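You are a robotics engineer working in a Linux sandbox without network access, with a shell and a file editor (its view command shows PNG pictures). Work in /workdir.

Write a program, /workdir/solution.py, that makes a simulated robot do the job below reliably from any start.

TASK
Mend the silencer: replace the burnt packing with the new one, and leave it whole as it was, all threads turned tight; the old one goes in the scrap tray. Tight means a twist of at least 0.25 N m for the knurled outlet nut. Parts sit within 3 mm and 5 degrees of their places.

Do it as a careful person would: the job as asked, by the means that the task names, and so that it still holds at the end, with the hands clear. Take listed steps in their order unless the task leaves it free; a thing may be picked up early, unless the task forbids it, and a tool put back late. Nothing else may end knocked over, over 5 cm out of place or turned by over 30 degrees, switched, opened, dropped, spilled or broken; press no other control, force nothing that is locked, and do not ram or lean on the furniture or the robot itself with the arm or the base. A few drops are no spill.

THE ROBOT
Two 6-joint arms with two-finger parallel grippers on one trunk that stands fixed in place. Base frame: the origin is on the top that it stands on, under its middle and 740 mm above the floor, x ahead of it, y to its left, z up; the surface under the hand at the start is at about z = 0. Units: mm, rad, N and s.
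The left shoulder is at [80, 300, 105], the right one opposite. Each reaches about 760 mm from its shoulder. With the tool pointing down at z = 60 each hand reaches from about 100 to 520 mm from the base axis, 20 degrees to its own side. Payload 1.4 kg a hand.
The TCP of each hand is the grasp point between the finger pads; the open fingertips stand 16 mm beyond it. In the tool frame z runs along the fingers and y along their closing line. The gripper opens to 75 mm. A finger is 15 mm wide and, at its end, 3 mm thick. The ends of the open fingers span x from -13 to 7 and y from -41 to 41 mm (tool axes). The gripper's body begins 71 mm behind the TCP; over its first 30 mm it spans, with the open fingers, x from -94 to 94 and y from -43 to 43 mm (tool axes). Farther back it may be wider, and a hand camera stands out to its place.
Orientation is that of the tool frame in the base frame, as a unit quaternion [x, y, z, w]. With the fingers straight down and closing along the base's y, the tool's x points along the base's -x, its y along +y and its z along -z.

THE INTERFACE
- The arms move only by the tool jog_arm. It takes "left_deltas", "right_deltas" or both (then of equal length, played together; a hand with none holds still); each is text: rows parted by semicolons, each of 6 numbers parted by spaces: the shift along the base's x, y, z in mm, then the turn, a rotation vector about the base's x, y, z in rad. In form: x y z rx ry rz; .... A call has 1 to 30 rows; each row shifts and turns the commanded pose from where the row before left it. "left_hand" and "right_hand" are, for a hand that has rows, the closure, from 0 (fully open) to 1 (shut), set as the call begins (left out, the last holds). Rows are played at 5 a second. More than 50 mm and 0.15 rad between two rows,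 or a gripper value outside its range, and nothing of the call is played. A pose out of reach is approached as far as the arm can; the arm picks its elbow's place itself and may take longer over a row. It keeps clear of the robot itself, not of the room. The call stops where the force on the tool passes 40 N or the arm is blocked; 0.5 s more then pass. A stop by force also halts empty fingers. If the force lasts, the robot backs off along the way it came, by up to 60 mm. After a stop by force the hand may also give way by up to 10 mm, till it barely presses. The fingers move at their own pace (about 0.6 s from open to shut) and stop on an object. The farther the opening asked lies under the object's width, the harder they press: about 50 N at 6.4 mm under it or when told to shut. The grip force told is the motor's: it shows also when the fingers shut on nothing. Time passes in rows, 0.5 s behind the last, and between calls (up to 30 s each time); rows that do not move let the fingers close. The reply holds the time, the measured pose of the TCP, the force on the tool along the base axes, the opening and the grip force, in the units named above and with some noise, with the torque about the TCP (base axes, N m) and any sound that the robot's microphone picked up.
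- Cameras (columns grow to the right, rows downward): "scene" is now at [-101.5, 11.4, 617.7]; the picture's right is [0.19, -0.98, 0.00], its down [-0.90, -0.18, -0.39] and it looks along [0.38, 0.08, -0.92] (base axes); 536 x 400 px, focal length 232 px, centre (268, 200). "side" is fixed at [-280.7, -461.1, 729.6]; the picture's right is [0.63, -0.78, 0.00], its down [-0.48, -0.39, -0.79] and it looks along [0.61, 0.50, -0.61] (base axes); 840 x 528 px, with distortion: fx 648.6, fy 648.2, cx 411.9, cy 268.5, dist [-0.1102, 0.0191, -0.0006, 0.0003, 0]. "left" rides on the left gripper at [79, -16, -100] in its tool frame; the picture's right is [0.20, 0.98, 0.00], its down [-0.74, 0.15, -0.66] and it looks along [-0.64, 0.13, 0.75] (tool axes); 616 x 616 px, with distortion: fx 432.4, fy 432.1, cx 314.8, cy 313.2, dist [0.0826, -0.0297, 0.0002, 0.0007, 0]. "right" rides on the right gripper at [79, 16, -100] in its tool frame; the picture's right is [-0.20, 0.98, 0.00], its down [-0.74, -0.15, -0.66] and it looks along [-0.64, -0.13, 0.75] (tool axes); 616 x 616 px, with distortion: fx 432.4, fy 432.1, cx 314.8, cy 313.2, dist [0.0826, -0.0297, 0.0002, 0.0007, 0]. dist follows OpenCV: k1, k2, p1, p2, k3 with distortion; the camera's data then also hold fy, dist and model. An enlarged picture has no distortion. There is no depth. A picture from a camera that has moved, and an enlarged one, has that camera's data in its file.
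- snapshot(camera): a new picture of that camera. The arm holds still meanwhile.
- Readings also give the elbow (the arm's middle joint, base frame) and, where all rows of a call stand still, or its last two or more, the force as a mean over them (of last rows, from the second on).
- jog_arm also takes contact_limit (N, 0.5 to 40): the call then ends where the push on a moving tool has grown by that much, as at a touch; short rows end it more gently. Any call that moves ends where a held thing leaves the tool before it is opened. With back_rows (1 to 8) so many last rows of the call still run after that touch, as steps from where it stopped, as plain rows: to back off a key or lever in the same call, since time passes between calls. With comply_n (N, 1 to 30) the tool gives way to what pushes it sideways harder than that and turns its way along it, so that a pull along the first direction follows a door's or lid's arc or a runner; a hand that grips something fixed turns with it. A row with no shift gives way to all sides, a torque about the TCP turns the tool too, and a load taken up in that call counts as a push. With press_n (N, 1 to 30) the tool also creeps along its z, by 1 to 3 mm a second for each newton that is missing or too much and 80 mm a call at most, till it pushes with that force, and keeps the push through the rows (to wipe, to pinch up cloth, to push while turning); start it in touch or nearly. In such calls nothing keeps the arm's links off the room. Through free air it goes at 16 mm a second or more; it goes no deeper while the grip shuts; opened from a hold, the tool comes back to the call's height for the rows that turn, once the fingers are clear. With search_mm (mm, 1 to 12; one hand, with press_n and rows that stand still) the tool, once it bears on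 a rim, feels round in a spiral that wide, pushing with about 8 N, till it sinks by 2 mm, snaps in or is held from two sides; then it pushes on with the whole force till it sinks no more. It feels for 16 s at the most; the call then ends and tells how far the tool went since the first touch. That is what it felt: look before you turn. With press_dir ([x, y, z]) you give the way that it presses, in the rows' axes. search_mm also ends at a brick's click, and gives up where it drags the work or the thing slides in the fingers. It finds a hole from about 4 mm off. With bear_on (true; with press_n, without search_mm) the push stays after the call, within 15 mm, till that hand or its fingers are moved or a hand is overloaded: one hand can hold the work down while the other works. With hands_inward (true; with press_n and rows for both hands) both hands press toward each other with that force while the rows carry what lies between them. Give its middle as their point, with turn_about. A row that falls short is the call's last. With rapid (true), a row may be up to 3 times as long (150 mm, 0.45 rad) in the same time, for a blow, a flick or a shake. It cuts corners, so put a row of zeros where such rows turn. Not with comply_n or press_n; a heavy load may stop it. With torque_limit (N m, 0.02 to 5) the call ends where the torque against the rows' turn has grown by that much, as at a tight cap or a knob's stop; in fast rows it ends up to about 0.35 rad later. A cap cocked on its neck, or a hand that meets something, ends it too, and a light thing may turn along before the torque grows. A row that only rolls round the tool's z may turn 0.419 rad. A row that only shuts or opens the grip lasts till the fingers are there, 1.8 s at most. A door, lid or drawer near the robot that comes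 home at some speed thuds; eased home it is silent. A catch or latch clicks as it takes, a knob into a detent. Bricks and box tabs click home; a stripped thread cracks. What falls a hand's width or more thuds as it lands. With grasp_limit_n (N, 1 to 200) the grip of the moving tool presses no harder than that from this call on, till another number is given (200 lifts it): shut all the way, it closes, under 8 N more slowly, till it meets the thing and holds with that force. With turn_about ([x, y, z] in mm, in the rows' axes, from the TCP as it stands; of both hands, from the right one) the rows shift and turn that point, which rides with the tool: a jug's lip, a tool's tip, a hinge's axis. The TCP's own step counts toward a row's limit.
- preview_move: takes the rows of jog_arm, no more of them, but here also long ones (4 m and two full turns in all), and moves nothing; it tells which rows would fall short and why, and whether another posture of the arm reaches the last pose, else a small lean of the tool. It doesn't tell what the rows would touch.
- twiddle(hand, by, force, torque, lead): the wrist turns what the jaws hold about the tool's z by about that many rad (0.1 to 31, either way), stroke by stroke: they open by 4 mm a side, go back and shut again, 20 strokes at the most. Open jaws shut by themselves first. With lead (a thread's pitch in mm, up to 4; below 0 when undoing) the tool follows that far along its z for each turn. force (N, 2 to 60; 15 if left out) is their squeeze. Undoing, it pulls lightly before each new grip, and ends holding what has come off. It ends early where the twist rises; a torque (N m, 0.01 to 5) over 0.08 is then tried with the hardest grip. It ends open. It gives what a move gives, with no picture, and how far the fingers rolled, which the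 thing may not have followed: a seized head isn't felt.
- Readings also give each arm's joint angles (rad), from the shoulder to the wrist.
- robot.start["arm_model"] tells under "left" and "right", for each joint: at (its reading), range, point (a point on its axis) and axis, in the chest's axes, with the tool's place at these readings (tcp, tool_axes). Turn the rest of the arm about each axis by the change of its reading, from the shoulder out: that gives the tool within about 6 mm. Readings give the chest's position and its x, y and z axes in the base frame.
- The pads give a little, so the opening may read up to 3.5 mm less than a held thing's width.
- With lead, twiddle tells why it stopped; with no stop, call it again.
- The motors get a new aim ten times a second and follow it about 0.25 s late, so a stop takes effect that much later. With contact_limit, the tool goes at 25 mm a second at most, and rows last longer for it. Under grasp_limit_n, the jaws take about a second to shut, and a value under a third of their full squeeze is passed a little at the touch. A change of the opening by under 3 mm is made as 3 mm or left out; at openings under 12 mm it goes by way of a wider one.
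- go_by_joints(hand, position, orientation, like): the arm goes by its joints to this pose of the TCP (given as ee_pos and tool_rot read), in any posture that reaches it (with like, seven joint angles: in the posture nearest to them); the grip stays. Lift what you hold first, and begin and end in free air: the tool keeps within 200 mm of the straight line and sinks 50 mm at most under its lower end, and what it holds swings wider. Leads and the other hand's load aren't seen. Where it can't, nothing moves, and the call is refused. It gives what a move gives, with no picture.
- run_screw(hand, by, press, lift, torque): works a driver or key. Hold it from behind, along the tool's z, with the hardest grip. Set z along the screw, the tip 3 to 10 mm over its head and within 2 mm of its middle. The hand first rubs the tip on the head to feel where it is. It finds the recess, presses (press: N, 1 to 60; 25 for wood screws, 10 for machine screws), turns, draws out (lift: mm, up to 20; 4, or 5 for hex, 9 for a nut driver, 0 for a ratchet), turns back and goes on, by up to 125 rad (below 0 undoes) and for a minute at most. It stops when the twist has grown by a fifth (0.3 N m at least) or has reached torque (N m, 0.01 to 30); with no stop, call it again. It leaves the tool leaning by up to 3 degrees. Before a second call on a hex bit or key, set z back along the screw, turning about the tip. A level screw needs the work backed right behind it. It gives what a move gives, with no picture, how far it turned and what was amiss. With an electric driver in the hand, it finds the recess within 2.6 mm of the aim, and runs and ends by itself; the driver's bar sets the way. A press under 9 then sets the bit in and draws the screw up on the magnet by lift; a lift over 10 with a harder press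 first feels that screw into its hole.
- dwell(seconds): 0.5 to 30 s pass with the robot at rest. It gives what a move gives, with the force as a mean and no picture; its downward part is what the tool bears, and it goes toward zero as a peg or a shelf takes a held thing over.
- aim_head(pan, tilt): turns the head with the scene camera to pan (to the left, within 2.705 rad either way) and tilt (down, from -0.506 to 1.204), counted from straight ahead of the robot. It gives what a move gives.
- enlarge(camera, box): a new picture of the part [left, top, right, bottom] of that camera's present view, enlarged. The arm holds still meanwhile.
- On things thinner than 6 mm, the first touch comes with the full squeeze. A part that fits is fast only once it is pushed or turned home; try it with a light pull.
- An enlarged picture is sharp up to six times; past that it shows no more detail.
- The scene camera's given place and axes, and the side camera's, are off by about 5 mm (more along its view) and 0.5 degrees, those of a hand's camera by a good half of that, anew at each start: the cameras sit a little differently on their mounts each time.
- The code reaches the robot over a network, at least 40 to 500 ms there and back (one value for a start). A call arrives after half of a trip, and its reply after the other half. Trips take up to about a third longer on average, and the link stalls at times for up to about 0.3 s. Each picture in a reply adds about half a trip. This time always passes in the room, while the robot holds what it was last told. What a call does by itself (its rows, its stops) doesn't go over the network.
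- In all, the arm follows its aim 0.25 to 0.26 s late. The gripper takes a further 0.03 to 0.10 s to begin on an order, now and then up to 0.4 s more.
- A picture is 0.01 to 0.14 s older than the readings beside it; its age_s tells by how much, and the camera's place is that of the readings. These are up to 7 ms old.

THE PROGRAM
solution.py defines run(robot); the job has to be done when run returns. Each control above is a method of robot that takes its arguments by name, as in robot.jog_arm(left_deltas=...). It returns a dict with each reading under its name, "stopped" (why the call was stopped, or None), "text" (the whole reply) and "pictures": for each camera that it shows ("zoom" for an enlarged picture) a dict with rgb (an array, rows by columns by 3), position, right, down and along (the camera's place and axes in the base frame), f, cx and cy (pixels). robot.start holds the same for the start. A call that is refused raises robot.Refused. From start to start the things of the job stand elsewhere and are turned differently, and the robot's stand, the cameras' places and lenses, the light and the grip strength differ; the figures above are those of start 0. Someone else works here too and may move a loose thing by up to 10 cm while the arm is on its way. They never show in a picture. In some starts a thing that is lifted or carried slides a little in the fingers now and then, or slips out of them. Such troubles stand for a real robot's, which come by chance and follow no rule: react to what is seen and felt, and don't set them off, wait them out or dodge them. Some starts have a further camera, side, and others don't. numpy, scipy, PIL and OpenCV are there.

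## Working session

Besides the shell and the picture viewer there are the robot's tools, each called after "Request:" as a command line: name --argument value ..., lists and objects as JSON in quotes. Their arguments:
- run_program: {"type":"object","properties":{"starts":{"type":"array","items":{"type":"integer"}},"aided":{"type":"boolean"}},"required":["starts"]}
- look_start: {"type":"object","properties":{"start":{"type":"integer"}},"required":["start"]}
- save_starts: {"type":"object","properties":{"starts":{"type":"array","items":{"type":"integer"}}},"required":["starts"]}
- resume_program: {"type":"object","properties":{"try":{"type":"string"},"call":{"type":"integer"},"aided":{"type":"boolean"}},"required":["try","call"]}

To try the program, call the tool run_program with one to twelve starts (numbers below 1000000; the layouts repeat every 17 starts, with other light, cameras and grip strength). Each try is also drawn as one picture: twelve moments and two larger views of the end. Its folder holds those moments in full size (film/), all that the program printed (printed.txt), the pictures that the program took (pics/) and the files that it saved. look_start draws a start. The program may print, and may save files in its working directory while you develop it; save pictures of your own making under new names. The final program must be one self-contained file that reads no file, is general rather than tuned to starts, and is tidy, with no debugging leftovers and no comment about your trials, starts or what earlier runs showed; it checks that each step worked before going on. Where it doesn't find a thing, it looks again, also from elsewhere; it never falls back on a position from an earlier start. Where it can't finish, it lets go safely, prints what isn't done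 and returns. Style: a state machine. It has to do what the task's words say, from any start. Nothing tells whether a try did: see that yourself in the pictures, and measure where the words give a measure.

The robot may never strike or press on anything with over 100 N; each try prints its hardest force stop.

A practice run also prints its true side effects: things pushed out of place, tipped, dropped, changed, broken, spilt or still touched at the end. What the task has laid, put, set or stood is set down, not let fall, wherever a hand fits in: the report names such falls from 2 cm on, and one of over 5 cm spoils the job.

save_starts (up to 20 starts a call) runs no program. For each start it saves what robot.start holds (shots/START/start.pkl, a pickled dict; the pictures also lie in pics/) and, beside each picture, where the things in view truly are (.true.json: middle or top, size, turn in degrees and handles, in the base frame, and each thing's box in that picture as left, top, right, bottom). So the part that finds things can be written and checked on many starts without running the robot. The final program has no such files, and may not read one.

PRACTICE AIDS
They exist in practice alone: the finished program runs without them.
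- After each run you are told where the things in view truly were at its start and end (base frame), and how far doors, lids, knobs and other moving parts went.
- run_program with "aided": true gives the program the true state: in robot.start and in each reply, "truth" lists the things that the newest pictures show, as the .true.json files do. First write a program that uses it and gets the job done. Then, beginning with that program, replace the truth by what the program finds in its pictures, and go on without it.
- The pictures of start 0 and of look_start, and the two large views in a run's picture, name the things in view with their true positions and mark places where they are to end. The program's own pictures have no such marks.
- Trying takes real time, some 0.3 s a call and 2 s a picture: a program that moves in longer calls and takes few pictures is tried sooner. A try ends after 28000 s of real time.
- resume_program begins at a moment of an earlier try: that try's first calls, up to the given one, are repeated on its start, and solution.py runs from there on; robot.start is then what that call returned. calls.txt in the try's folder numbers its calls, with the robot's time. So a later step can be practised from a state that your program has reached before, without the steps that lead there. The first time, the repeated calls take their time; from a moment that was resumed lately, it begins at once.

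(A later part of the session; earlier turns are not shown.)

```bash
cd /workdir && wc -l src/*.py dev/*.py && cat src/10_geometry.py src/40_arm.py
```

```text
   183 src/10_geometry.py
   264 src/20_shapes.py
   215 src/30_vision.py
   181 src/40_arm.py
   293 src/50_scene.py
   197 src/60_plan.py
   244 src/70_hands.py
   208 src/80_job.py
    55 dev/ba.py
    55 dev/base.py
    26 dev/base2.py
    27 dev/cal.py
    24 dev/cam.py
    17 dev/e1.py
    21 dev/e2.py
    23 dev/e3.py
    21 dev/e4.py
    26 dev/e5.py
    31 dev/e6.py
    12 dev/env.py
    29 dev/fing.py
    64 dev/fing2.py
    48 dev/fit0.py
    26 dev/fitlib.py
   110 dev/hooks.py
     6 dev/imp.py
    30 dev/kin.py
     6 dev/load.py
    23 dev/s1.py
     2 dev/sub.py
    13 dev/x1.py
    11 dev/x2.py
    16 dev/x3.py
    24 dev/x4.py
  2531 total
"""Mend the silencer: swap the burnt packing for the new one and close it up again.

Lengths are mm, angles rad, poses 4 x 4 matrices in the base frame.  Every
thing is found by fitting the edges of its known shape to pictures.  The same
fits, made on the bolted-down fixture, calibrate the arms as the job goes on.
"""
from dataclasses import dataclass, field

import cv2
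import numpy as np
from scipy.spatial.transform import Rotation

X, Y, Z = np.eye(3)
DEG = np.pi / 180


class Trouble(Exception):
    """A step did not work; the job looks again and goes on from what it sees."""


# ------------------------------------------------------------------ geometry

def length(v):
    return np.linalg.norm(v, axis=-1)


def unit(v):
    return v / (length(v)[..., None] + 1e-12)


def shift(offset):
    offset = np.asarray(offset, float)
    pose = np.broadcast_to(np.eye(4), offset.shape[:-1] + (4, 4)).copy()
    pose[..., :3, 3] = offset
    return pose


def turn(vector):
    vector = np.asarray(vector, float)
    pose = shift(np.zeros_like(vector))
    matrices = Rotation.from_rotvec(vector.reshape(-1, 3)).as_matrix()
    pose[..., :3, :3] = matrices.reshape(vector.shape + (3,))
    return pose


def spin(axis, angle):
    return turn(np.multiply.outer(angle, axis))


def apply(pose, points):
    return points @ np.swapaxes(pose[..., :3, :3], -1, -2) + pose[..., None, :3, 3]


def inverse(pose):
    return np.linalg.inv(pose)


def place(pose):
    return pose[..., :3, 3]


def nudged(pose, step):
    """The pose shifted and turned about its own origin, along the base axes."""
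    moved = turn(step[..., 3:]) @ pose
    moved[..., :3, 3] = place(pose) + step[..., :3]
    return moved


def difference(pose, origin):
    """The step that nudges origin into pose."""
    offset = place(pose) - place(origin)
    matrices = pose[..., :3, :3] @ np.swapaxes(origin[..., :3, :3], -1, -2)
    rotation = Rotation.from_matrix(matrices.reshape(-1, 3, 3)).as_rotvec()
    return np.concatenate([offset, rotation.reshape(offset.shape)], -1)


def line(start, end):
    return nudged(start, np.linspace(0, 1, 9)[1:, None] * difference(end, start))


def paced(poses, mm, rad):
    """The path through poses in steps of at most this size, starting and ending gently."""
    steps = difference(poses[1:], poses[:-1])
    sizes = np.maximum(length(steps[:, :3]) / mm, length(steps[:, 3:]) / rad) + 1e-6
    marks = np.r_[0, np.cumsum(sizes)]
    phases = np.linspace(0, np.pi, int(marks[-1] * np.pi / 2) + 2)[1:]
    where = np.interp(marks[-1] * (1 - np.cos(phases)) / 2, marks, np.arange(len(poses)))
    index = np.minimum(where.astype(int), len(steps) - 1)
    return nudged(poses[index], steps[index] * (where - index)[:, None])


def spread(shifts, turns, frame=np.eye(4)):
    """Covariance of a pose from standard deviations in mm and degrees along a frame's axes."""
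    root = np.kron(np.eye(2), frame[:3, :3]) * np.r_[np.ones(3) * shifts, np.ones(3) * turns * DEG]
    return root @ root.T


def axis_angle(a, b):
    return np.arccos(np.clip(a @ b, -1, 1))


def aligned(pose, axis):
    """The pose turned the shortest way so that its z lies along axis."""
    own = pose[:3, 2]
    return nudged(pose, np.r_[0 * Z, unit(np.cross(own, axis)) * axis_angle(own, axis)])


def tool_pose(point, heading, tilt):
    """Fingers down, then swung up by tilt so that they point towards heading."""
    return shift(point) @ spin(Z, heading) @ spin(Y, np.pi - np.asarray(tilt))


class Chain:
    """Closed-form kinematics of one arm: yaw, three pitches, side swing, roll."""

    AXES = (Z, Y, Y, Y, X, Z)

    def __init__(self, model, chest):
        joints = [0, 1, 3, 4, 5, 6]
        points = np.array(model["point"])[joints] + chest
        axes = np.array(model["axis"])[joints]
        tool_axes = np.array(model["tool_axes"])
        wrist = points[5] + axes[5] * ((points[4] - points[5]) @ axes[5])
        self.foot = points[0] * (X + Y)
        self.shoulder = np.array([length((points[1] - self.foot)[:2]), 0, points[1, 2]])
        self.links = length(np.diff([*points[1:4], wrist], axis=0))
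        self.reach = tool_axes @ (model["tcp"] + chest - wrist) * (X + Z)
        tool = shift(model["tcp"] + chest)
        tool[:3, :3] = tool_axes.T
        now = self.joints(tool)
        senses = [axis @ frame[:3, :3] @ own for axis, frame, own in zip(axes, self.frames(now), self.AXES)]
        travel = (np.array(model["range"]) - np.array(model["at"])[:, None])[joints]
        self.limits = np.sort(now[:, None] + travel * np.sign(senses)[:, None], axis=1)

    def frames(self, q):
        """Frames of the six joints and, last, of the tool."""
        offsets = [self.foot, self.shoulder, *np.outer(self.links, Z), 0 * Z]
        frame, frames = np.eye(4), []
        for k, axis in enumerate(self.AXES):
            frame = frame @ shift(offsets[k]) @ spin(axis, q[..., k])
            frames.append(frame)
        return frames + [frame @ shift(self.reach)]

    def pose(self, q):
        return self.frames(q)[-1]

    def joints(self, pose):
        """Joint angles for a tool pose; NaN where it is out of reach."""
        wrist = place(pose @ shift(-self.reach)) - self.foot
        yaw = np.arctan2(wrist[..., 1], wrist[..., 0])
        local = spin(Z, -yaw) @ pose
        pitch = np.pi - np.arctan2(local[..., 0, 2], -local[..., 2, 2])
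        swing = -np.arcsin(np.clip(local[..., 1, 2], -1, 1))
        roll = np.arctan2(local[..., 1, 0], local[..., 1, 1])
        upper, fore, last = self.links
        out = np.hypot(wrist[..., 0], wrist[..., 1]) - self.shoulder[0] - last * np.sin(pitch)
        up = wrist[..., 2] - self.shoulder[2] - last * np.cos(pitch)
        cosine = (out ** 2 + up ** 2 - upper ** 2 - fore ** 2) / (2 * upper * fore)
        elbow = np.arccos(np.where(np.abs(cosine) < 1, cosine, np.nan))
        lean = np.arctan2(out, up) - np.arctan2(fore * np.sin(elbow), upper + fore * np.cos(elbow))
        return np.stack([yaw, lean, elbow, pitch - lean - elbow, swing, roll], -1)

    def margin(self, q):
        """How far the joints are from their nearest limit."""
        room = np.minimum(q - self.limits[:, 0], self.limits[:, 1] - q).min(-1)
        return np.nan_to_num(room, nan=-1.0)

    def gravity(self, q):
        """Rough torque of the arm's weight on each joint, in N m."""
        frames = self.frames(q)
        masses = [(2, 1.2, place(frames[2] @ shift(-Z * self.links[0] / 2))),
                  (3, 1.0, place(frames[3] @ shift(-Z * self.links[1] / 2))),
                  (4, 0.6, place(frames[4])),
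                  (6, 0.9, place(frames[6] @ shift([-35, 0, -85])))]
        torque = np.zeros(np.shape(q))
        for k, axis in enumerate(self.AXES):
            for carriers, mass, centre in masses:
                if k < carriers:
                    moment = np.cross(centre - place(frames[k]), -Z) * mass * 9.81e-3
                    torque[..., k] += (moment * (frames[k][..., :3, :3] @ axis)).sum(-1)
        return torque


# ---------------------------------------------------------------------- arms

class Arm:
    """One arm with its hand and camera, moved by true poses rather than by its readings."""

    WIDEST = 75.0
    OFFSETS, FLEX, FOOT, MOUNT = slice(0, 6), slice(6, 12), slice(12, 15), slice(15, 21)

    def __init__(self, robot, side):
        self.robot, self.side = robot, side
        self.chain = Chain(robot.start["arm_model"][side], np.array(robot.start["chest position"]))
        flex = np.array([0, 0.1, 0.1, 0.3, 0.3, 0.3]) * DEG
        self.belief = Belief(np.r_[np.zeros(6), flex, np.zeros(9)],
                             np.r_[[2 * DEG] * 6, flex + 1e-6, 8, 8, 1.5, [2.5] * 3, [0.3 * DEG] * 3])
        self.read(robot.start)
        self.aim, self.sag = self.reading, np.zeros(6)
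        self.part, self.grip = None, None  # what it holds, and that part's pose in the tool frame
        self.last_seen = self.chain.joints(self.reading)
        self.sightings = 0  # of the fixture, by its camera
        view = View(robot.start["pictures"][side])
        self.nominal_mount = inverse(self.reading) @ view.told
        self.learn_mount(view)

    def read(self, reply):
        self.reading = shift(reply[self.side + "_ee_pos"])
        self.reading[:3, :3] = Rotation.from_quat(reply[self.side + "_tool_rot"]).as_matrix()
        self.width = reply[self.side + "_width"]

    # Calibration: joint offsets, bending under weight, place of the foot, seat of the camera.

    def true_pose(self, errors):
        q = self.chain.joints(self.reading) + errors[..., self.OFFSETS]
        return shift(errors[..., self.FOOT]) @ self.chain.pose(q + self.chain.gravity(q) * errors[..., self.FLEX])

    def mount(self, errors):
        return nudged(self.nominal_mount, errors[..., self.MOUNT])

    def camera(self, errors):
        return self.true_pose(errors) @ self.mount(errors)

    @property
    def pose(self):
        return self.true_pose(self.belief.mean)

    @property
    def load(self):
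        return self.pose @ self.grip

    def joints(self, pose):
        return self.chain.joints(shift(-self.belief.mean[self.FOOT]) @ pose)

    def frames(self, q):
        return [shift(self.belief.mean[self.FOOT]) @ frame for frame in self.chain.frames(q)]

    def joint_readings(self, q):
        straight = q
        for _ in range(2):
            straight = q - self.chain.gravity(straight) * self.belief.mean[self.FLEX]
        return straight - self.belief.mean[self.OFFSETS]

    def margin(self, q):
        known = np.isfinite(q).all(-1)
        return np.where(known, self.chain.margin(self.joint_readings(np.nan_to_num(q))), -1.0)

    def learn_mount(self, view):
        self.belief.learn(view, self.mount, [(Gripper(self.width), np.eye(4))], np.eye(4))

    def look(self):
        """A picture from the hand; the way gone since the last one adds doubt about the joints."""
        view = View(self.robot.snapshot(camera=self.side)["pictures"][self.side])
        self.reading = view.told @ inverse(self.nominal_mount)
        q = self.chain.joints(self.reading)
        drift = (0.02 * DEG) ** 2 + (0.1 * DEG) ** 2 * np.abs(q - self.last_seen)
        self.belief.covariance[self.OFFSETS, self.OFFSETS] += np.diag(drift)
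        self.last_seen = q
        view.pose = self.camera(self.belief.mean)
        return view

    # Motion.

    def rows(self, aims):
        """The aims as rows, rounded as the robot rounds them, and the aim that they end at."""
        rows, last = [], self.aim
        for aim in aims:
            step = difference(aim, last)
            step = np.r_[step[:3].round(1), step[3:].round(4)]
            last = nudged(last, step)
            rows.append(" ".join(f"{value:.4f}" for value in step))
        return {self.side + "_deltas": ";".join(rows)}, last

    def jog(self, aims, closure=None, **options):
        """Play a row to each aim; returns why the call ended early, or None."""
        rows, last = self.rows(aims)
        hand = {} if closure is None else {self.side + "_hand": closure}
        reply = self.robot.jog_arm(**rows, **hand, **options)
        self.read(reply)
        stop = reply["stopped"] or next((key for key in reply if "out of reach" in key), None)
        self.aim = self.reading if stop else last
        return stop

    def aims(self, q):
        """What to command so that the joints truly come to q, allowing for the last known sag."""
        return nudged(self.chain.pose(self.joint_readings(q)), self.sag)

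    def keeps_clear_of_itself(self, poses):
        """Ask the robot whether it would let the arm swing to the first pose and go through the others."""
        q = self.joints(np.array([self.pose, *poses]))
        rows, _ = self.rows(self.aims(np.vstack([np.linspace(q[0], q[1], 20)[1:], q[2:]])))
        return "fall short" not in self.robot.preview_move(**rows)["text"]

    def follow(self, poses, pace=1.0, **options):
        """Go along true poses; returns why it stopped, or None."""
        q = self.joints(np.array(poses))
        if not np.isfinite(q).all():
            raise Trouble(f"the {self.side} arm cannot reach that far")
        aims = paced(np.vstack([[self.aim], self.aims(q)]), 45 * pace, 0.14 * pace)
        for batch in np.array_split(aims, (len(aims) + 29) // 30):
            stop = self.jog(batch, **options)
            if stop:
                return stop
        return None

    def move(self, poses, pace=1.0):
        stop = self.follow(poses, pace)
        if stop:
            raise Trouble(f"the {self.side} arm stopped: {stop}")

    def reach(self, pose, pace, tolerance=1.5):
        """Straight to the pose, making up for how far the soft joints rest from their aim."""
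        for _ in range(3):
            self.note_sag()
            self.move(line(self.pose, pose), pace)
            miss = difference(pose, self.pose)
            if length(miss[:3] * [1, 1, 0.6]) < tolerance and length(miss[3:]) < 0.6 * tolerance * DEG:
                return

    def note_sag(self):
        self.sag = difference(self.aim, self.reading)

    def shut(self, force):
        self.jog([self.aim] * 2, 1.0, grasp_limit_n=force)

    def open(self, opening=WIDEST):
        self.part = None
        self.jog([self.aim], 1 - opening / self.WIDEST)

    def spans(self, part):
        """Whether the fingers are as far apart as this part is wide."""
        return abs(self.width + 1.5 - 2 * part.shape.radius) < 4.5

    # The room that the arm takes up.

    def hand_solids(self):
        held = [(self.part.shape, self.load)] if self.part else []
        return [(Gripper(self.width), self.pose), *held]

    def foot_solids(self):
        foot = shift(self.chain.foot + self.belief.mean[self.FOOT])
        return [(Rod(0 * Z, 110 * Z, 58), foot), (Box(38, 102, 12), foot)]

    def solids(self):
        """The whole arm as it stands, generously."""
        frames = self.frames(self.joints(self.pose))
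        corners = [place(frame) for frame in frames[:5]] + [place(frames[6] @ shift([-40, 0, -80]))]
        radii = (70, 55, 55, 70, 75)
        rods = [Rod(a, b, radius) for a, b, radius in zip(corners, corners[1:], radii)]
        rods.append(Rod(place(self.pose), place(self.camera(self.belief.mean)), 50))
        return [(rod, np.eye(4)) for rod in rods] + self.foot_solids() + self.hand_solids()

    def room(self, q, opening, solids):
        """Clearance of the fingers, and of the rest of the arm, from the solids."""
        frames, gripper = self.frames(q), Gripper(opening)
        tool, lens = frames[6], place(self.nominal_mount)
        balls = np.array([[*lens + [8, 0, -8], 20], [40, lens[1], -110, 8], [-44, 0, -125, 35], [-44, 0, -166, 70]])
        forearm = np.stack([place(frames[3]), (place(frames[2]) + place(frames[3])) / 2], -2)
        body = np.minimum.reduce([clearance(apply(tool, gripper.body_points()), solids, 30).min(-1),
                                  (clearance(apply(tool, balls[:, :3]), solids, 100) - balls[:, 3]).min(-1),
                                  clearance(forearm, solids).min(-1) - 50])
        return clearance(apply(tool, gripper.finger_points()), solids, 30).min(-1), body
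```

```bash
cd /workdir && cat src/20_shapes.py src/30_vision.py
```

```text
# -------------------------------------------------------------------- shapes

# How the colour changes on crossing an edge into a paint; the shorter, the more any change will do.
PAINTS = {"red": (1, -1, 0), "teal": (-1, 1, 0), "orange": (0.9, 0.1, -1),
          "dark": (-0.5, -0.5, -0.5), "white": (0.1, 0.1, 0.1), "pale": (0, 0, 0)}


def circle(count):
    angles = np.arange(count) * 2 * np.pi / count
    return np.c_[np.cos(angles), np.sin(angles), 0 * angles]


def edges(points, along, inward, paint):
    """Edge samples as rows of point, tangent, direction into the paint, colour change."""
    columns = np.broadcast_arrays(points, along, inward, np.array(PAINTS[paint], float))
    return np.hstack(columns).reshape(-1, 12)


def line_edges(start, end, inward, paint, count):
    steps = (np.arange(count)[:, None] + 0.5) / count
    return edges(start + (end - start) * steps, unit(end - start), inward, paint)


def box_distance(points, centre, half):
    outside = np.abs(points - centre) - half
    return length(np.maximum(outside, 0)) + np.minimum(outside.max(-1), 0)


def clearance(points, solids, horizon=80):
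    """Distance from each point to the nearest of the (shape, pose) pairs, up to horizon."""
    flat = points.reshape(-1, 3)
    nearest = np.full(len(flat), float(horizon))
    for shape, pose in solids:
        local = (flat - place(pose)) @ pose[:3, :3]
        near = np.einsum("ij,ij->i", local, local) < (shape.span + horizon) ** 2
        nearest[near] = np.minimum(nearest[near], shape.distance(local[near]))
    return nearest.reshape(points.shape[:-1])


class Box:
    def __init__(self, *half):
        self.half, self.span = np.array(half), length(half)

    def distance(self, points):
        return box_distance(points, 0, self.half)


class Rod:
    """All points within a radius of a line segment."""

    def __init__(self, start, end, radius):
        self.start, self.way, self.radius = np.array(start), np.subtract(end, start), radius
        self.span = max(length(start), length(end)) + radius

    def distance(self, points):
        share = np.clip((points - self.start) @ self.way / (self.way @ self.way), 0, 1)
        return length(points - self.start - share[:, None] * self.way) - self.radius


class Lathe:
    """A turned part: (radius, height, paint of the next face) from bottom to top, and its bore."""

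    def __init__(self, *profile, bore=0.0):
        self.bore = bore
        self.corners = np.array([corner[:2] for corner in profile], float)
        self.paints = [corner[2] for corner in profile]
        self.faces = np.diff(self.corners, axis=0)
        self.normals = unit(self.faces[:, ::-1] * [1, -1])
        self.radius = self.corners[:, 0].max()
        self.bottom, self.top = self.corners[:, 1].min(), self.corners[:, 1].max()
        self.span = length(self.corners).max()
        self.reversible = np.abs(self.corners - self.corners[::-1] * [1, -1]).max() < 1.5

    def standing(self):
        return shift(-Z * self.bottom)

    def lying(self, headings):
        return shift(Z * self.radius) @ spin(Z, headings) @ spin(Y, np.pi / 2)

    def rests(self):
        """The ways in which it can rest on the table."""
        if self.reversible:
            return [self.standing(), *self.lying(np.arange(9) * np.pi / 9)]
        return [self.standing(), shift(Z * self.top) @ spin(X, np.pi), *self.lying(np.arange(12) * np.pi / 6)]

    def distance(self, points):
        radial, height = np.hypot(points[..., 0], points[..., 1]), points[..., 2]
        best = np.full(radial.shape, np.inf)
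        for (r0, z0), (r1, z1) in zip(self.corners, self.corners[1:]):
            if z1 - z0 > 0.01:
                radius = np.interp(height, (z0, z1), (r0, r1))
                beyond = np.maximum(z0 - height, height - z1)
                inside = np.maximum(radial - radius, np.maximum(self.bottom - height, height - self.top))
                outside = np.hypot(np.maximum(radial - radius, 0), np.maximum(beyond, 0))
                best = np.minimum(best, np.where(outside > 0, outside, inside))
        return np.maximum(best, self.bore - radial) if self.bore else best

    def points(self):
        heights = np.linspace(self.bottom, self.top, int((self.top - self.bottom) / 18) + 2)
        rims = [circle(12) * self.radius + Z * height for height in heights]
        return np.vstack([*rims, circle(6) * self.radius / 2 + Z * self.bottom])

    def edges(self, eye):
        return np.vstack([*self.rings(eye), *self.flanks(eye)])

    def rings(self, eye):
        out = circle(36)
        along = np.cross(Z, out)
        if self.bore:
            far_end = self.corners[0 if eye[2] > 0 else -1, 1]
            yield edges(out * self.bore + Z * far_end, along, out, "pale")[out @ eye < self.bore]
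        for k in range(1, len(self.faces)):
            points = out * self.corners[k, 0] + Z * self.corners[k, 1]
            sight = unit(eye - points)
            normals = [out * n[0] + Z * n[1] for n in self.normals[k - 1:k + 1]]
            facing = [(normal * sight).sum(1) for normal in normals]
            paints = self.paints[k - 1:k + 1]
            if self.faces[k - 1] @ self.normals[k] > 0.01:
                for seen in (0, 1):
                    rim = (facing[seen] > 0) & (facing[1 - seen] <= 0)
                    yield edges(points, along, -normals[0] - normals[1], paints[seen])[rim]
            if paints[0] != paints[1]:
                side = int(list(PAINTS).index(paints[1]) < list(PAINTS).index(paints[0]))
                face = unit(self.faces[k - 1 + side]) * (2 * side - 1)
                crease = np.minimum(*facing) > 0.25
                yield edges(points, along, out * face[0] + Z * face[1], paints[side])[crease]

    def flanks(self, eye):
        bearing, away = np.arctan2(eye[1], eye[0]), np.hypot(eye[0], eye[1])
        for k, (corner, face, normal) in enumerate(zip(self.corners, self.faces, self.normals)):
            if face[1] < 5:
                continue
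            cosine = (corner[0] + normal[1] / normal[0] * (corner[1] - eye[2])) / max(away, 1e-6)
            if abs(cosine) < 1:
                for angle in bearing + np.arccos(cosine) * np.array([1, -1]):
                    out = np.array([np.cos(angle), np.sin(angle), 0])
                    start, end = (out * r + Z * z for r, z in self.corners[k:k + 2])
                    yield line_edges(start, end, -out, self.paints[k], int(face[1] / 3 * away / length(eye)) + 1)


def slab_edges(eye, half, bottom, top, corner, paint):
    """Outline of a flat rectangular thing seen from above, short of its corners."""
    for out in (X, -X, Y, -Y):
        along = np.cross(Z, out)
        middle = out * (np.abs(out[:2]) @ half)
        near = (eye - middle) @ out > 0
        middle = middle + Z * (bottom if near else top)
        arm = along * (np.abs(along[:2]) @ half - corner)
        yield line_edges(middle - arm, middle + arm, -out + (Z if near else -Z), paint, 16)


class Fixture:
    """The red plate with its bolts, the boss and the threaded core tube."""

    HALF = np.array([49.7, 64.7])
    BOLT = np.array([38.9, 53.9, 6.5])
    CORE_TOP = 131.0
    BOSS = Lathe((0, 5, "pale"), (33, 5, "pale"), (33, 8, "pale"), (29, 8, "pale"), (29, 14, "pale"),
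                 (26.5, 14, "pale"), (26.5, 24, "pale"), (0, 24, "pale"))
    CORE = Lathe((0, 24, "pale"), (12, 24, "pale"), (12, 129.5, "pale"), (10.7, CORE_TOP, "pale"),
                 (0, CORE_TOP, "pale"))
    span = 135

    def distance(self, points):
        plate = box_distance(points, 2.5 * Z, np.r_[self.HALF, 2.5])
        bolts = box_distance(np.abs(points), self.BOLT, np.array([5, 5, 4]))
        return np.minimum.reduce([plate, bolts, self.BOSS.distance(points), self.CORE.distance(points)])

    def edges(self, eye):
        found = [*slab_edges(eye, self.HALF, 2.2, 4.8, 5, "red"), self.CORE.edges(eye)]
        out = circle(10)
        for signs in ([1, 1, 1], [1, -1, 1], [-1, 1, 1], [-1, -1, 1]):
            points = self.BOLT * signs + out * 6.7
            front = (unit(eye - points) * out).sum(1) > -0.2
            found.append(edges(points, np.cross(Z, out), out, "red")[front])
        return np.vstack(found)


class Tray:
    HALF = np.array([65.0, 85.0])
    FLOOR = 4.0
    bottom, top, radius, span = 0.0, 35.0, 65.0, 115.0

    @staticmethod
    def rests():
        return spin(Z, np.arange(8) * np.pi / 8)

    def points(self):
        return circle(24) * np.r_[self.HALF, 0] + Z * self.top / 2

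    def distance(self, points):
        solid = box_distance(points, Z * self.top / 2, np.r_[self.HALF, self.top / 2])
        hollow = box_distance(points, Z * (self.FLOOR + 500), np.r_[self.HALF - 4, 500])
        return np.maximum(solid, -hollow)

    def edges(self, eye):
        return np.vstack(list(slab_edges(eye, self.HALF - 0.5, 2, self.top - 0.5, 16, "dark")))


@dataclass
class Gripper:
    """Fingers and body of a hand, in its tool frame."""

    opening: float

    # Corners of a finger's pad along its far edge, and of its back along the near edge.
    FAR = np.array([[6.1, 0, 16], [-4.6, 0, 16], [-15.6, 0, 4], [-25.2, 0, -10], [-33.1, 0, -22], [-40.9, 0, -33]])
    NEAR = np.array([[6.1, 2.8, 16], [7.3, 4.4, 2], [6.8, 6.8, -10], [8.5, 10.8, -25], [8.3, 17.5, -40]])
    BODY = np.array([-42.0, 0, -86]), np.array([50.0, 68, 16])
    span = 160

    def finger(self, depth):
        """Far edge and thickness of a finger at this depth along the tool."""
        far = np.interp(depth, [-71, *self.FAR[:0:-1, 2]], [-75, *self.FAR[:0:-1, 0]])
        return far, np.interp(depth, [-55, *self.NEAR[::-1, 2]], [25, *self.NEAR[::-1, 1]])

    def distance(self, points):
        x, y, z = points[..., 0], np.abs(points[..., 1]) - self.opening / 2, points[..., 2]
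        far, thick = self.finger(z)
        fingers = np.maximum.reduce([x - 8, far - x, -y, y - thick, z - 16, -71 - z])
        return np.minimum(fingers, box_distance(points, *self.BODY))

    def edges(self, _eye):
        lines = [(a, b, (1, 1, -1)) for a, b in zip(self.FAR, self.FAR[1:])]
        lines += [(a, b, (-0.3, -1, 0)) for a, b in zip(self.NEAR, self.NEAR[1:])]
        pad = Y * self.opening / 2
        return np.vstack([line_edges((a + pad) * flip, (b + pad) * flip, inward * flip, "dark", 5)
                          for a, b, inward in lines for flip in (X + Y + Z, X - Y + Z)])

    def finger_points(self):
        points = []
        for depth in (16, 4, -10, -25, -40, -55):
            far, thick = self.finger(depth)
            for x in np.linspace(far, 6.5, int((7 - far) / 20) + 2):
                points += [(x, side * (self.opening / 2 + y), depth) for side in (1, -1) for y in (0, thick)]
        return np.array(points)

    def body_points(self):
        centre, half = self.BODY
        face = np.stack(np.meshgrid(np.linspace(-1, 1, 6), np.linspace(-1, 1, 7), 1), -1).reshape(-1, 3)
        back = face[np.abs(face[:, :2]).max(1) == 1][::2] - 2 * Z
        return centre + half * np.vstack([face, back])


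def banded_can(*end):
    heights = (-45, -42, -29.9, -15.8, 15.8, 29.9, 42)
    paints = ("pale", "dark", "pale", "teal", "pale", "dark", "pale")
    return Lathe((0, -45, "dark"), (27, -45, "pale"), *[(29.05, z, p) for z, p in zip(heights, paints)], *end)


def packing(side, end):
    return Lathe((0, -33.5, "dark"), (13.5, -33.5, end), (15, -35, end), (23.5, -35, end), (25.5, -33, side),
                 (25.5, 33, end), (23.5, 35, end), (15, 35, end), (13.5, 33.5, "dark"), (0, 33.5, "dark"), bore=13.5)


CAN = banded_can((29.05, 45, "pale"), (27, 45, "dark"), (0, 45, "dark"))
CAPPED_CAN = banded_can((29.05, 45, "dark"), (28.9, 53, "dark"), (17, 57, "dark"), (0, 57, "dark"))
NUT = Lathe((0, -7.6, "dark"), (12.7, -7.6, "orange"), (13.4, -8.3, "orange"), (19.8, -8.3, "orange"),
            (20.4, -7.7, "orange"), (20.4, 6.8, "orange"), (19, 8.3, "orange"), (13.4, 8.3, "orange"),
            (12.7, 7.6, "dark"), (0, 7.6, "dark"), bore=12.7)
CAP = Lathe((0, -10, "dark"), (26.5, -10, "dark"), (26.5, -2, "dark"), (28.9, -2, "dark"),
            (28.9, 6, "dark"), (17, 10, "dark"), (0, 10, "dark"))


# -------------------------------------------------------------------- vision

class View:
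    """A picture, white-balanced, with the camera that took it."""

    def __init__(self, picture):
        self.told = shift(picture["position"])
        axes = np.array([picture["right"], picture["down"], picture["along"]], float).T
        self.told[:3, :3] = Rotation.from_matrix(axes).as_matrix()
        self.pose = self.told
        self.focal = np.array([picture["f"], picture.get("fy", picture["f"])], float)
        self.centre = np.array([picture["cx"], picture["cy"]], float)
        self.lens = np.array(picture.get("dist", np.zeros(5)), float)
        rgb = np.asarray(picture["rgb"], np.float32)
        self.size = np.array(rgb.shape[1::-1])
        pixels = rgb[::4, ::4].reshape(-1, 3)
        grey = pixels[(np.ptp(pixels, axis=1) < 0.25 * pixels.max(1)) & (pixels.min(1) > 50)]
        cast = np.median(grey / grey.mean(1, keepdims=True), axis=0) if len(grey) > 50 else 1
        self.rgb = cv2.GaussianBlur(rgb / cast, (0, 0), 0.7)

    @property
    def eye(self):
        return place(self.pose)

    def project(self, points):
        local = (points - self.eye) @ self.pose[:3, :3]
        flat = local[..., :2] / np.maximum(local[..., 2:], 1e-3)
        k1, k2, p1, p2, k3 = self.lens
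        x, y = flat[..., 0], flat[..., 1]
        r2 = np.minimum(x * x + y * y, 1.5)
        gain = 1 + r2 * (k1 + r2 * (k2 + r2 * k3))
        bent = [x * gain + 2 * p1 * x * y + p2 * (r2 + 2 * x * x),
                y * gain + 2 * p2 * x * y + p1 * (r2 + 2 * y * y)]
        return np.stack(bent, -1) * self.focal + self.centre

    def shows(self, pixels, border=3):
        return ((pixels > border) & (pixels < self.size - 1 - border)).all(-1)

    def scale(self, point):
        """Pixels per mm at this point."""
        return self.focal[0] / max((point - self.eye) @ self.pose[:3, 2], 40)

    def colours(self, pixels, image=None):
        flat = np.clip(pixels, -50, 3000).reshape(len(pixels), -1, 2).astype(np.float32)
        image = self.rgb if image is None else image
        found = cv2.remap(image, flat, None, cv2.INTER_LINEAR, borderMode=cv2.BORDER_REPLICATE)
        return found.reshape(pixels.shape[:-1] + image.shape[2:])

    def sight_lines(self, points):
        """Samples along the lines from these points to the camera, dense at both ends."""
        way = self.eye - points
        away = length(way)
        near_point = np.minimum(np.linspace(3, 135, 34)[:, None], away - 30)
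        near_eye = np.maximum(away - np.linspace(40, 150, 20)[:, None], 3)
        return points + unit(way) * np.vstack([near_point, near_eye])[..., None]


class Outline:
    """The edges of a rigid group of shapes that a view should show."""

    def __init__(self, view, group, pose, screens=()):
        own = [(shape, pose @ offset) for shape, offset in group]
        rows = []
        for shape, at in own:
            samples = shape.edges(apply(inverse(at), view.eye[None])[0]).reshape(-1, 4, 3)
            samples[:, :3] = samples[:, :3] @ at[:3, :3].T
            samples[:, 0] += place(at)
            rows.append(samples)
        samples = np.vstack(rows)
        samples = samples[view.shows(view.project(samples[:, 0]))]
        probes = np.vstack([samples[None, :, 0], view.sight_lines(samples[:, 0])])
        hidden = clearance(probes[1:], screens, 1).min(0) < 0.5
        if not isinstance(group[0][0], Gripper):
            hidden |= clearance(probes, own, 1).min(0) < -1
        self.view, self.pose = view, pose
        self.points, self.along, self.inward, self.hue = samples[~hidden].swapaxes(0, 1)
        self.pixels = view.project(self.points)
        self.tangent = unit(view.project(self.points + 0.1 * self.along) - self.pixels)
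        normal = self.tangent[:, ::-1] * [1, -1]
        side = ((view.project(self.points + 0.1 * self.inward) - self.pixels) * normal).sum(1)
        self.normal = normal * np.where(side < 0, -1, 1)[:, None]

    def contrast(self, inner, outer):
        """How strongly these colour pairs change in the way that each edge should."""
        change = (inner - outer) / (60 + (inner + outer).mean(-1, keepdims=True) / 2)
        leeway = np.maximum(0.8 - length(self.hue), 0)
        return (change * self.hue[:, None]).sum(-1) + leeway[:, None] * length(change)

    def best_shifts(self, reach, count):
        """Shifts in mm, up to reach pixels across the picture, where the edges find most support."""
        scale = self.view.scale(place(self.pose))
        stride = max(2.0, reach / 24)
        line = np.arange(-reach, reach + 1, stride)
        grid = np.stack(np.meshgrid(line, line), -1).reshape(-1, 2)
        soft = cv2.GaussianBlur(self.view.rgb, (0, 0), 0.5 * stride)
        across = self.normal[:, None] * stride
        at = self.pixels[:, None] + grid
        contrast = self.contrast(self.view.colours(at + across, soft), self.view.colours(at - across, soft))
        support = np.tanh(np.maximum(contrast, 0) / 0.25).mean(0)
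        for _ in range(count):
            best = grid[support.argmax()]
            support[length(grid - best) < 3 * stride] = -1
            yield self.view.pose[:3, :2] @ best / scale

    def match(self, reach):
        """Offset in pixels of the likeliest edge along each normal, and whether there is one."""
        line = np.arange(-reach - 2, reach + 2.1, 0.5)
        at = self.pixels[:, None] + self.normal[:, None] * line[:, None]
        colours = sum(self.view.colours(at + self.tangent[:, None] * s) for s in (-1.5, 0, 1.5)) / 3
        contrast, line = self.contrast(colours[:, 4:], colours[:, :-4]), line[2:-2]
        before, peak, after = contrast[:, :-2], contrast[:, 1:-1], contrast[:, 2:]
        strength = np.where((peak >= before) & (peak > after), np.maximum(peak, 0), 0)
        best = (np.sqrt(strength) * np.exp(-(line[1:-1] / reach) ** 2)).argmax(1)
        before, peak, after, strength = (a[np.arange(len(best)), best] for a in (before, peak, after, strength))
        fine = 0.25 * (before - after) / np.minimum(before - 2 * peak + after, -1e-6)
        return line[best + 1] + np.clip(fine, -0.5, 0.5), strength > 0.045

    def slopes(self):
        """How far each edge moves along its normal for each component of a nudge."""
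        lever = self.points - place(self.pose)
        motions = [np.broadcast_to(axis, lever.shape) for axis in np.eye(3)]
        motions += [np.cross(axis, lever) for axis in np.eye(3)]
        moved = self.view.project(self.points + 1e-3 * np.array(motions))
        return ((moved - self.pixels) * self.normal).sum(-1).T / 1e-3

    def doubt(self, covariance):
        """How many pixels the edges may be off, given this doubt about the pose."""
        slopes = self.slopes()
        return 2.5 * np.sqrt(np.percentile(((slopes @ covariance) * slopes).sum(1), 80))


@dataclass
class Fit:
    pose: np.ndarray
    covariance: np.ndarray
    score: float = 0.0  # the share of the expected edges that is there
    count: int = 0

    @property
    def merit(self):
        return self.score * self.count / (self.count + 20)


def refine(view, group, start, prior, covariance, screens, reaches):
    """Gauss-Newton on the edges, from start, with a Gaussian belief about the pose."""
    pose, belief = start, np.linalg.inv(covariance)
    fit = Fit(start, covariance)
    for reach in reaches:
        outline = Outline(view, group, pose, screens)
        if len(outline.points) < 12:
            return Fit(start, covariance)
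        offsets, found = outline.match(reach)
        slopes, error, step = outline.slopes(), difference(pose, prior), np.zeros(6)
        for width in (0.5 * reach, 0.3 * reach, 0.2 * reach, 0.2 * reach):
            misses = offsets - slopes @ step
            weights = found / (1 + (misses / width) ** 2) ** 1.5 / (0.5 * reach) ** 2
            information = (slopes.T * weights) @ slopes + belief
            step = np.linalg.solve(information, (slopes.T * weights) @ offsets - belief @ error)
        pose = nudged(pose, step)
        tolerance = max(1.0, 0.45 * view.scale(place(pose)))
        score = np.mean(found & (np.abs(offsets - slopes @ step) < tolerance))
        fit = Fit(pose, np.linalg.inv(information), float(score), len(found))
    return fit


def fit_pose(view, group, guesses, covariance, screens=()):
    """The best fit of a group of shapes that lies, within covariance, at one of the guesses."""
    rough, thorough = [], len(guesses) < 3
    for guess in guesses:
        outline = Outline(view, group, guess, screens)
        if len(outline.points) < 12:
            continue
        doubt = outline.doubt(covariance)
        shifts = [0 * Z] if doubt < 12 or thorough else []
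        if doubt >= 12:
            shifts += outline.best_shifts(min(doubt, 150), 3 if thorough else 2)
        schedules = [np.geomspace(np.clip(doubt, 4, 14), 3, 4)]
        if thorough and doubt > 45:
            schedules.append(np.geomspace(45, 3, 10))
        rough += [(refine(view, group, shift(offset) @ guess, guess, covariance, screens, reaches), guess)
                  for offset in shifts for reaches in schedules]
    rough.sort(key=lambda pair: -pair[0].merit)
    fine = [refine(view, group, fit.pose, guess, covariance, screens, (6, 4, 3, 2.5, 2.5))
            for fit, guess in rough[:3]]
    return max(fine, key=lambda fit: fit.merit, default=Fit(guesses[0], covariance))


class Belief:
    """The unknown errors behind a camera's pose, learnt from sights of known things."""

    def __init__(self, mean, deviations):
        self.mean = np.array(mean, float)
        self.covariance = np.diag(np.square(deviations))

    def slopes(self, camera, pose):
        """How a thing at pose seems displaced per unit of each error; camera maps errors to poses."""
        others = camera(self.mean + 1e-4 * np.eye(len(self.mean)))
        return difference(camera(self.mean) @ inverse(others) @ pose, pose).T / 1e-4

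    def learn(self, view, camera, group, pose, screens=()):
        """Kalman update from a group known to be at pose; the view's pose is put right."""
        view.pose = camera(self.mean)
        slopes = self.slopes(camera, pose)
        expected = slopes @ self.covariance @ slopes.T + spread(0.3, 0.1)
        fit = fit_pose(view, group, [pose], expected, screens)
        surprise = difference(fit.pose, pose)
        if fit.score < 0.5 or fit.count < 30 or surprise @ np.linalg.solve(expected, surprise) > 100:
            return False
        gain = self.covariance @ slopes.T @ np.linalg.inv(expected)
        self.mean = self.mean + gain @ surprise
        self.covariance = self.covariance - gain @ (expected - fit.covariance) @ gain.T
        view.pose = camera(self.mean)
        return True
```

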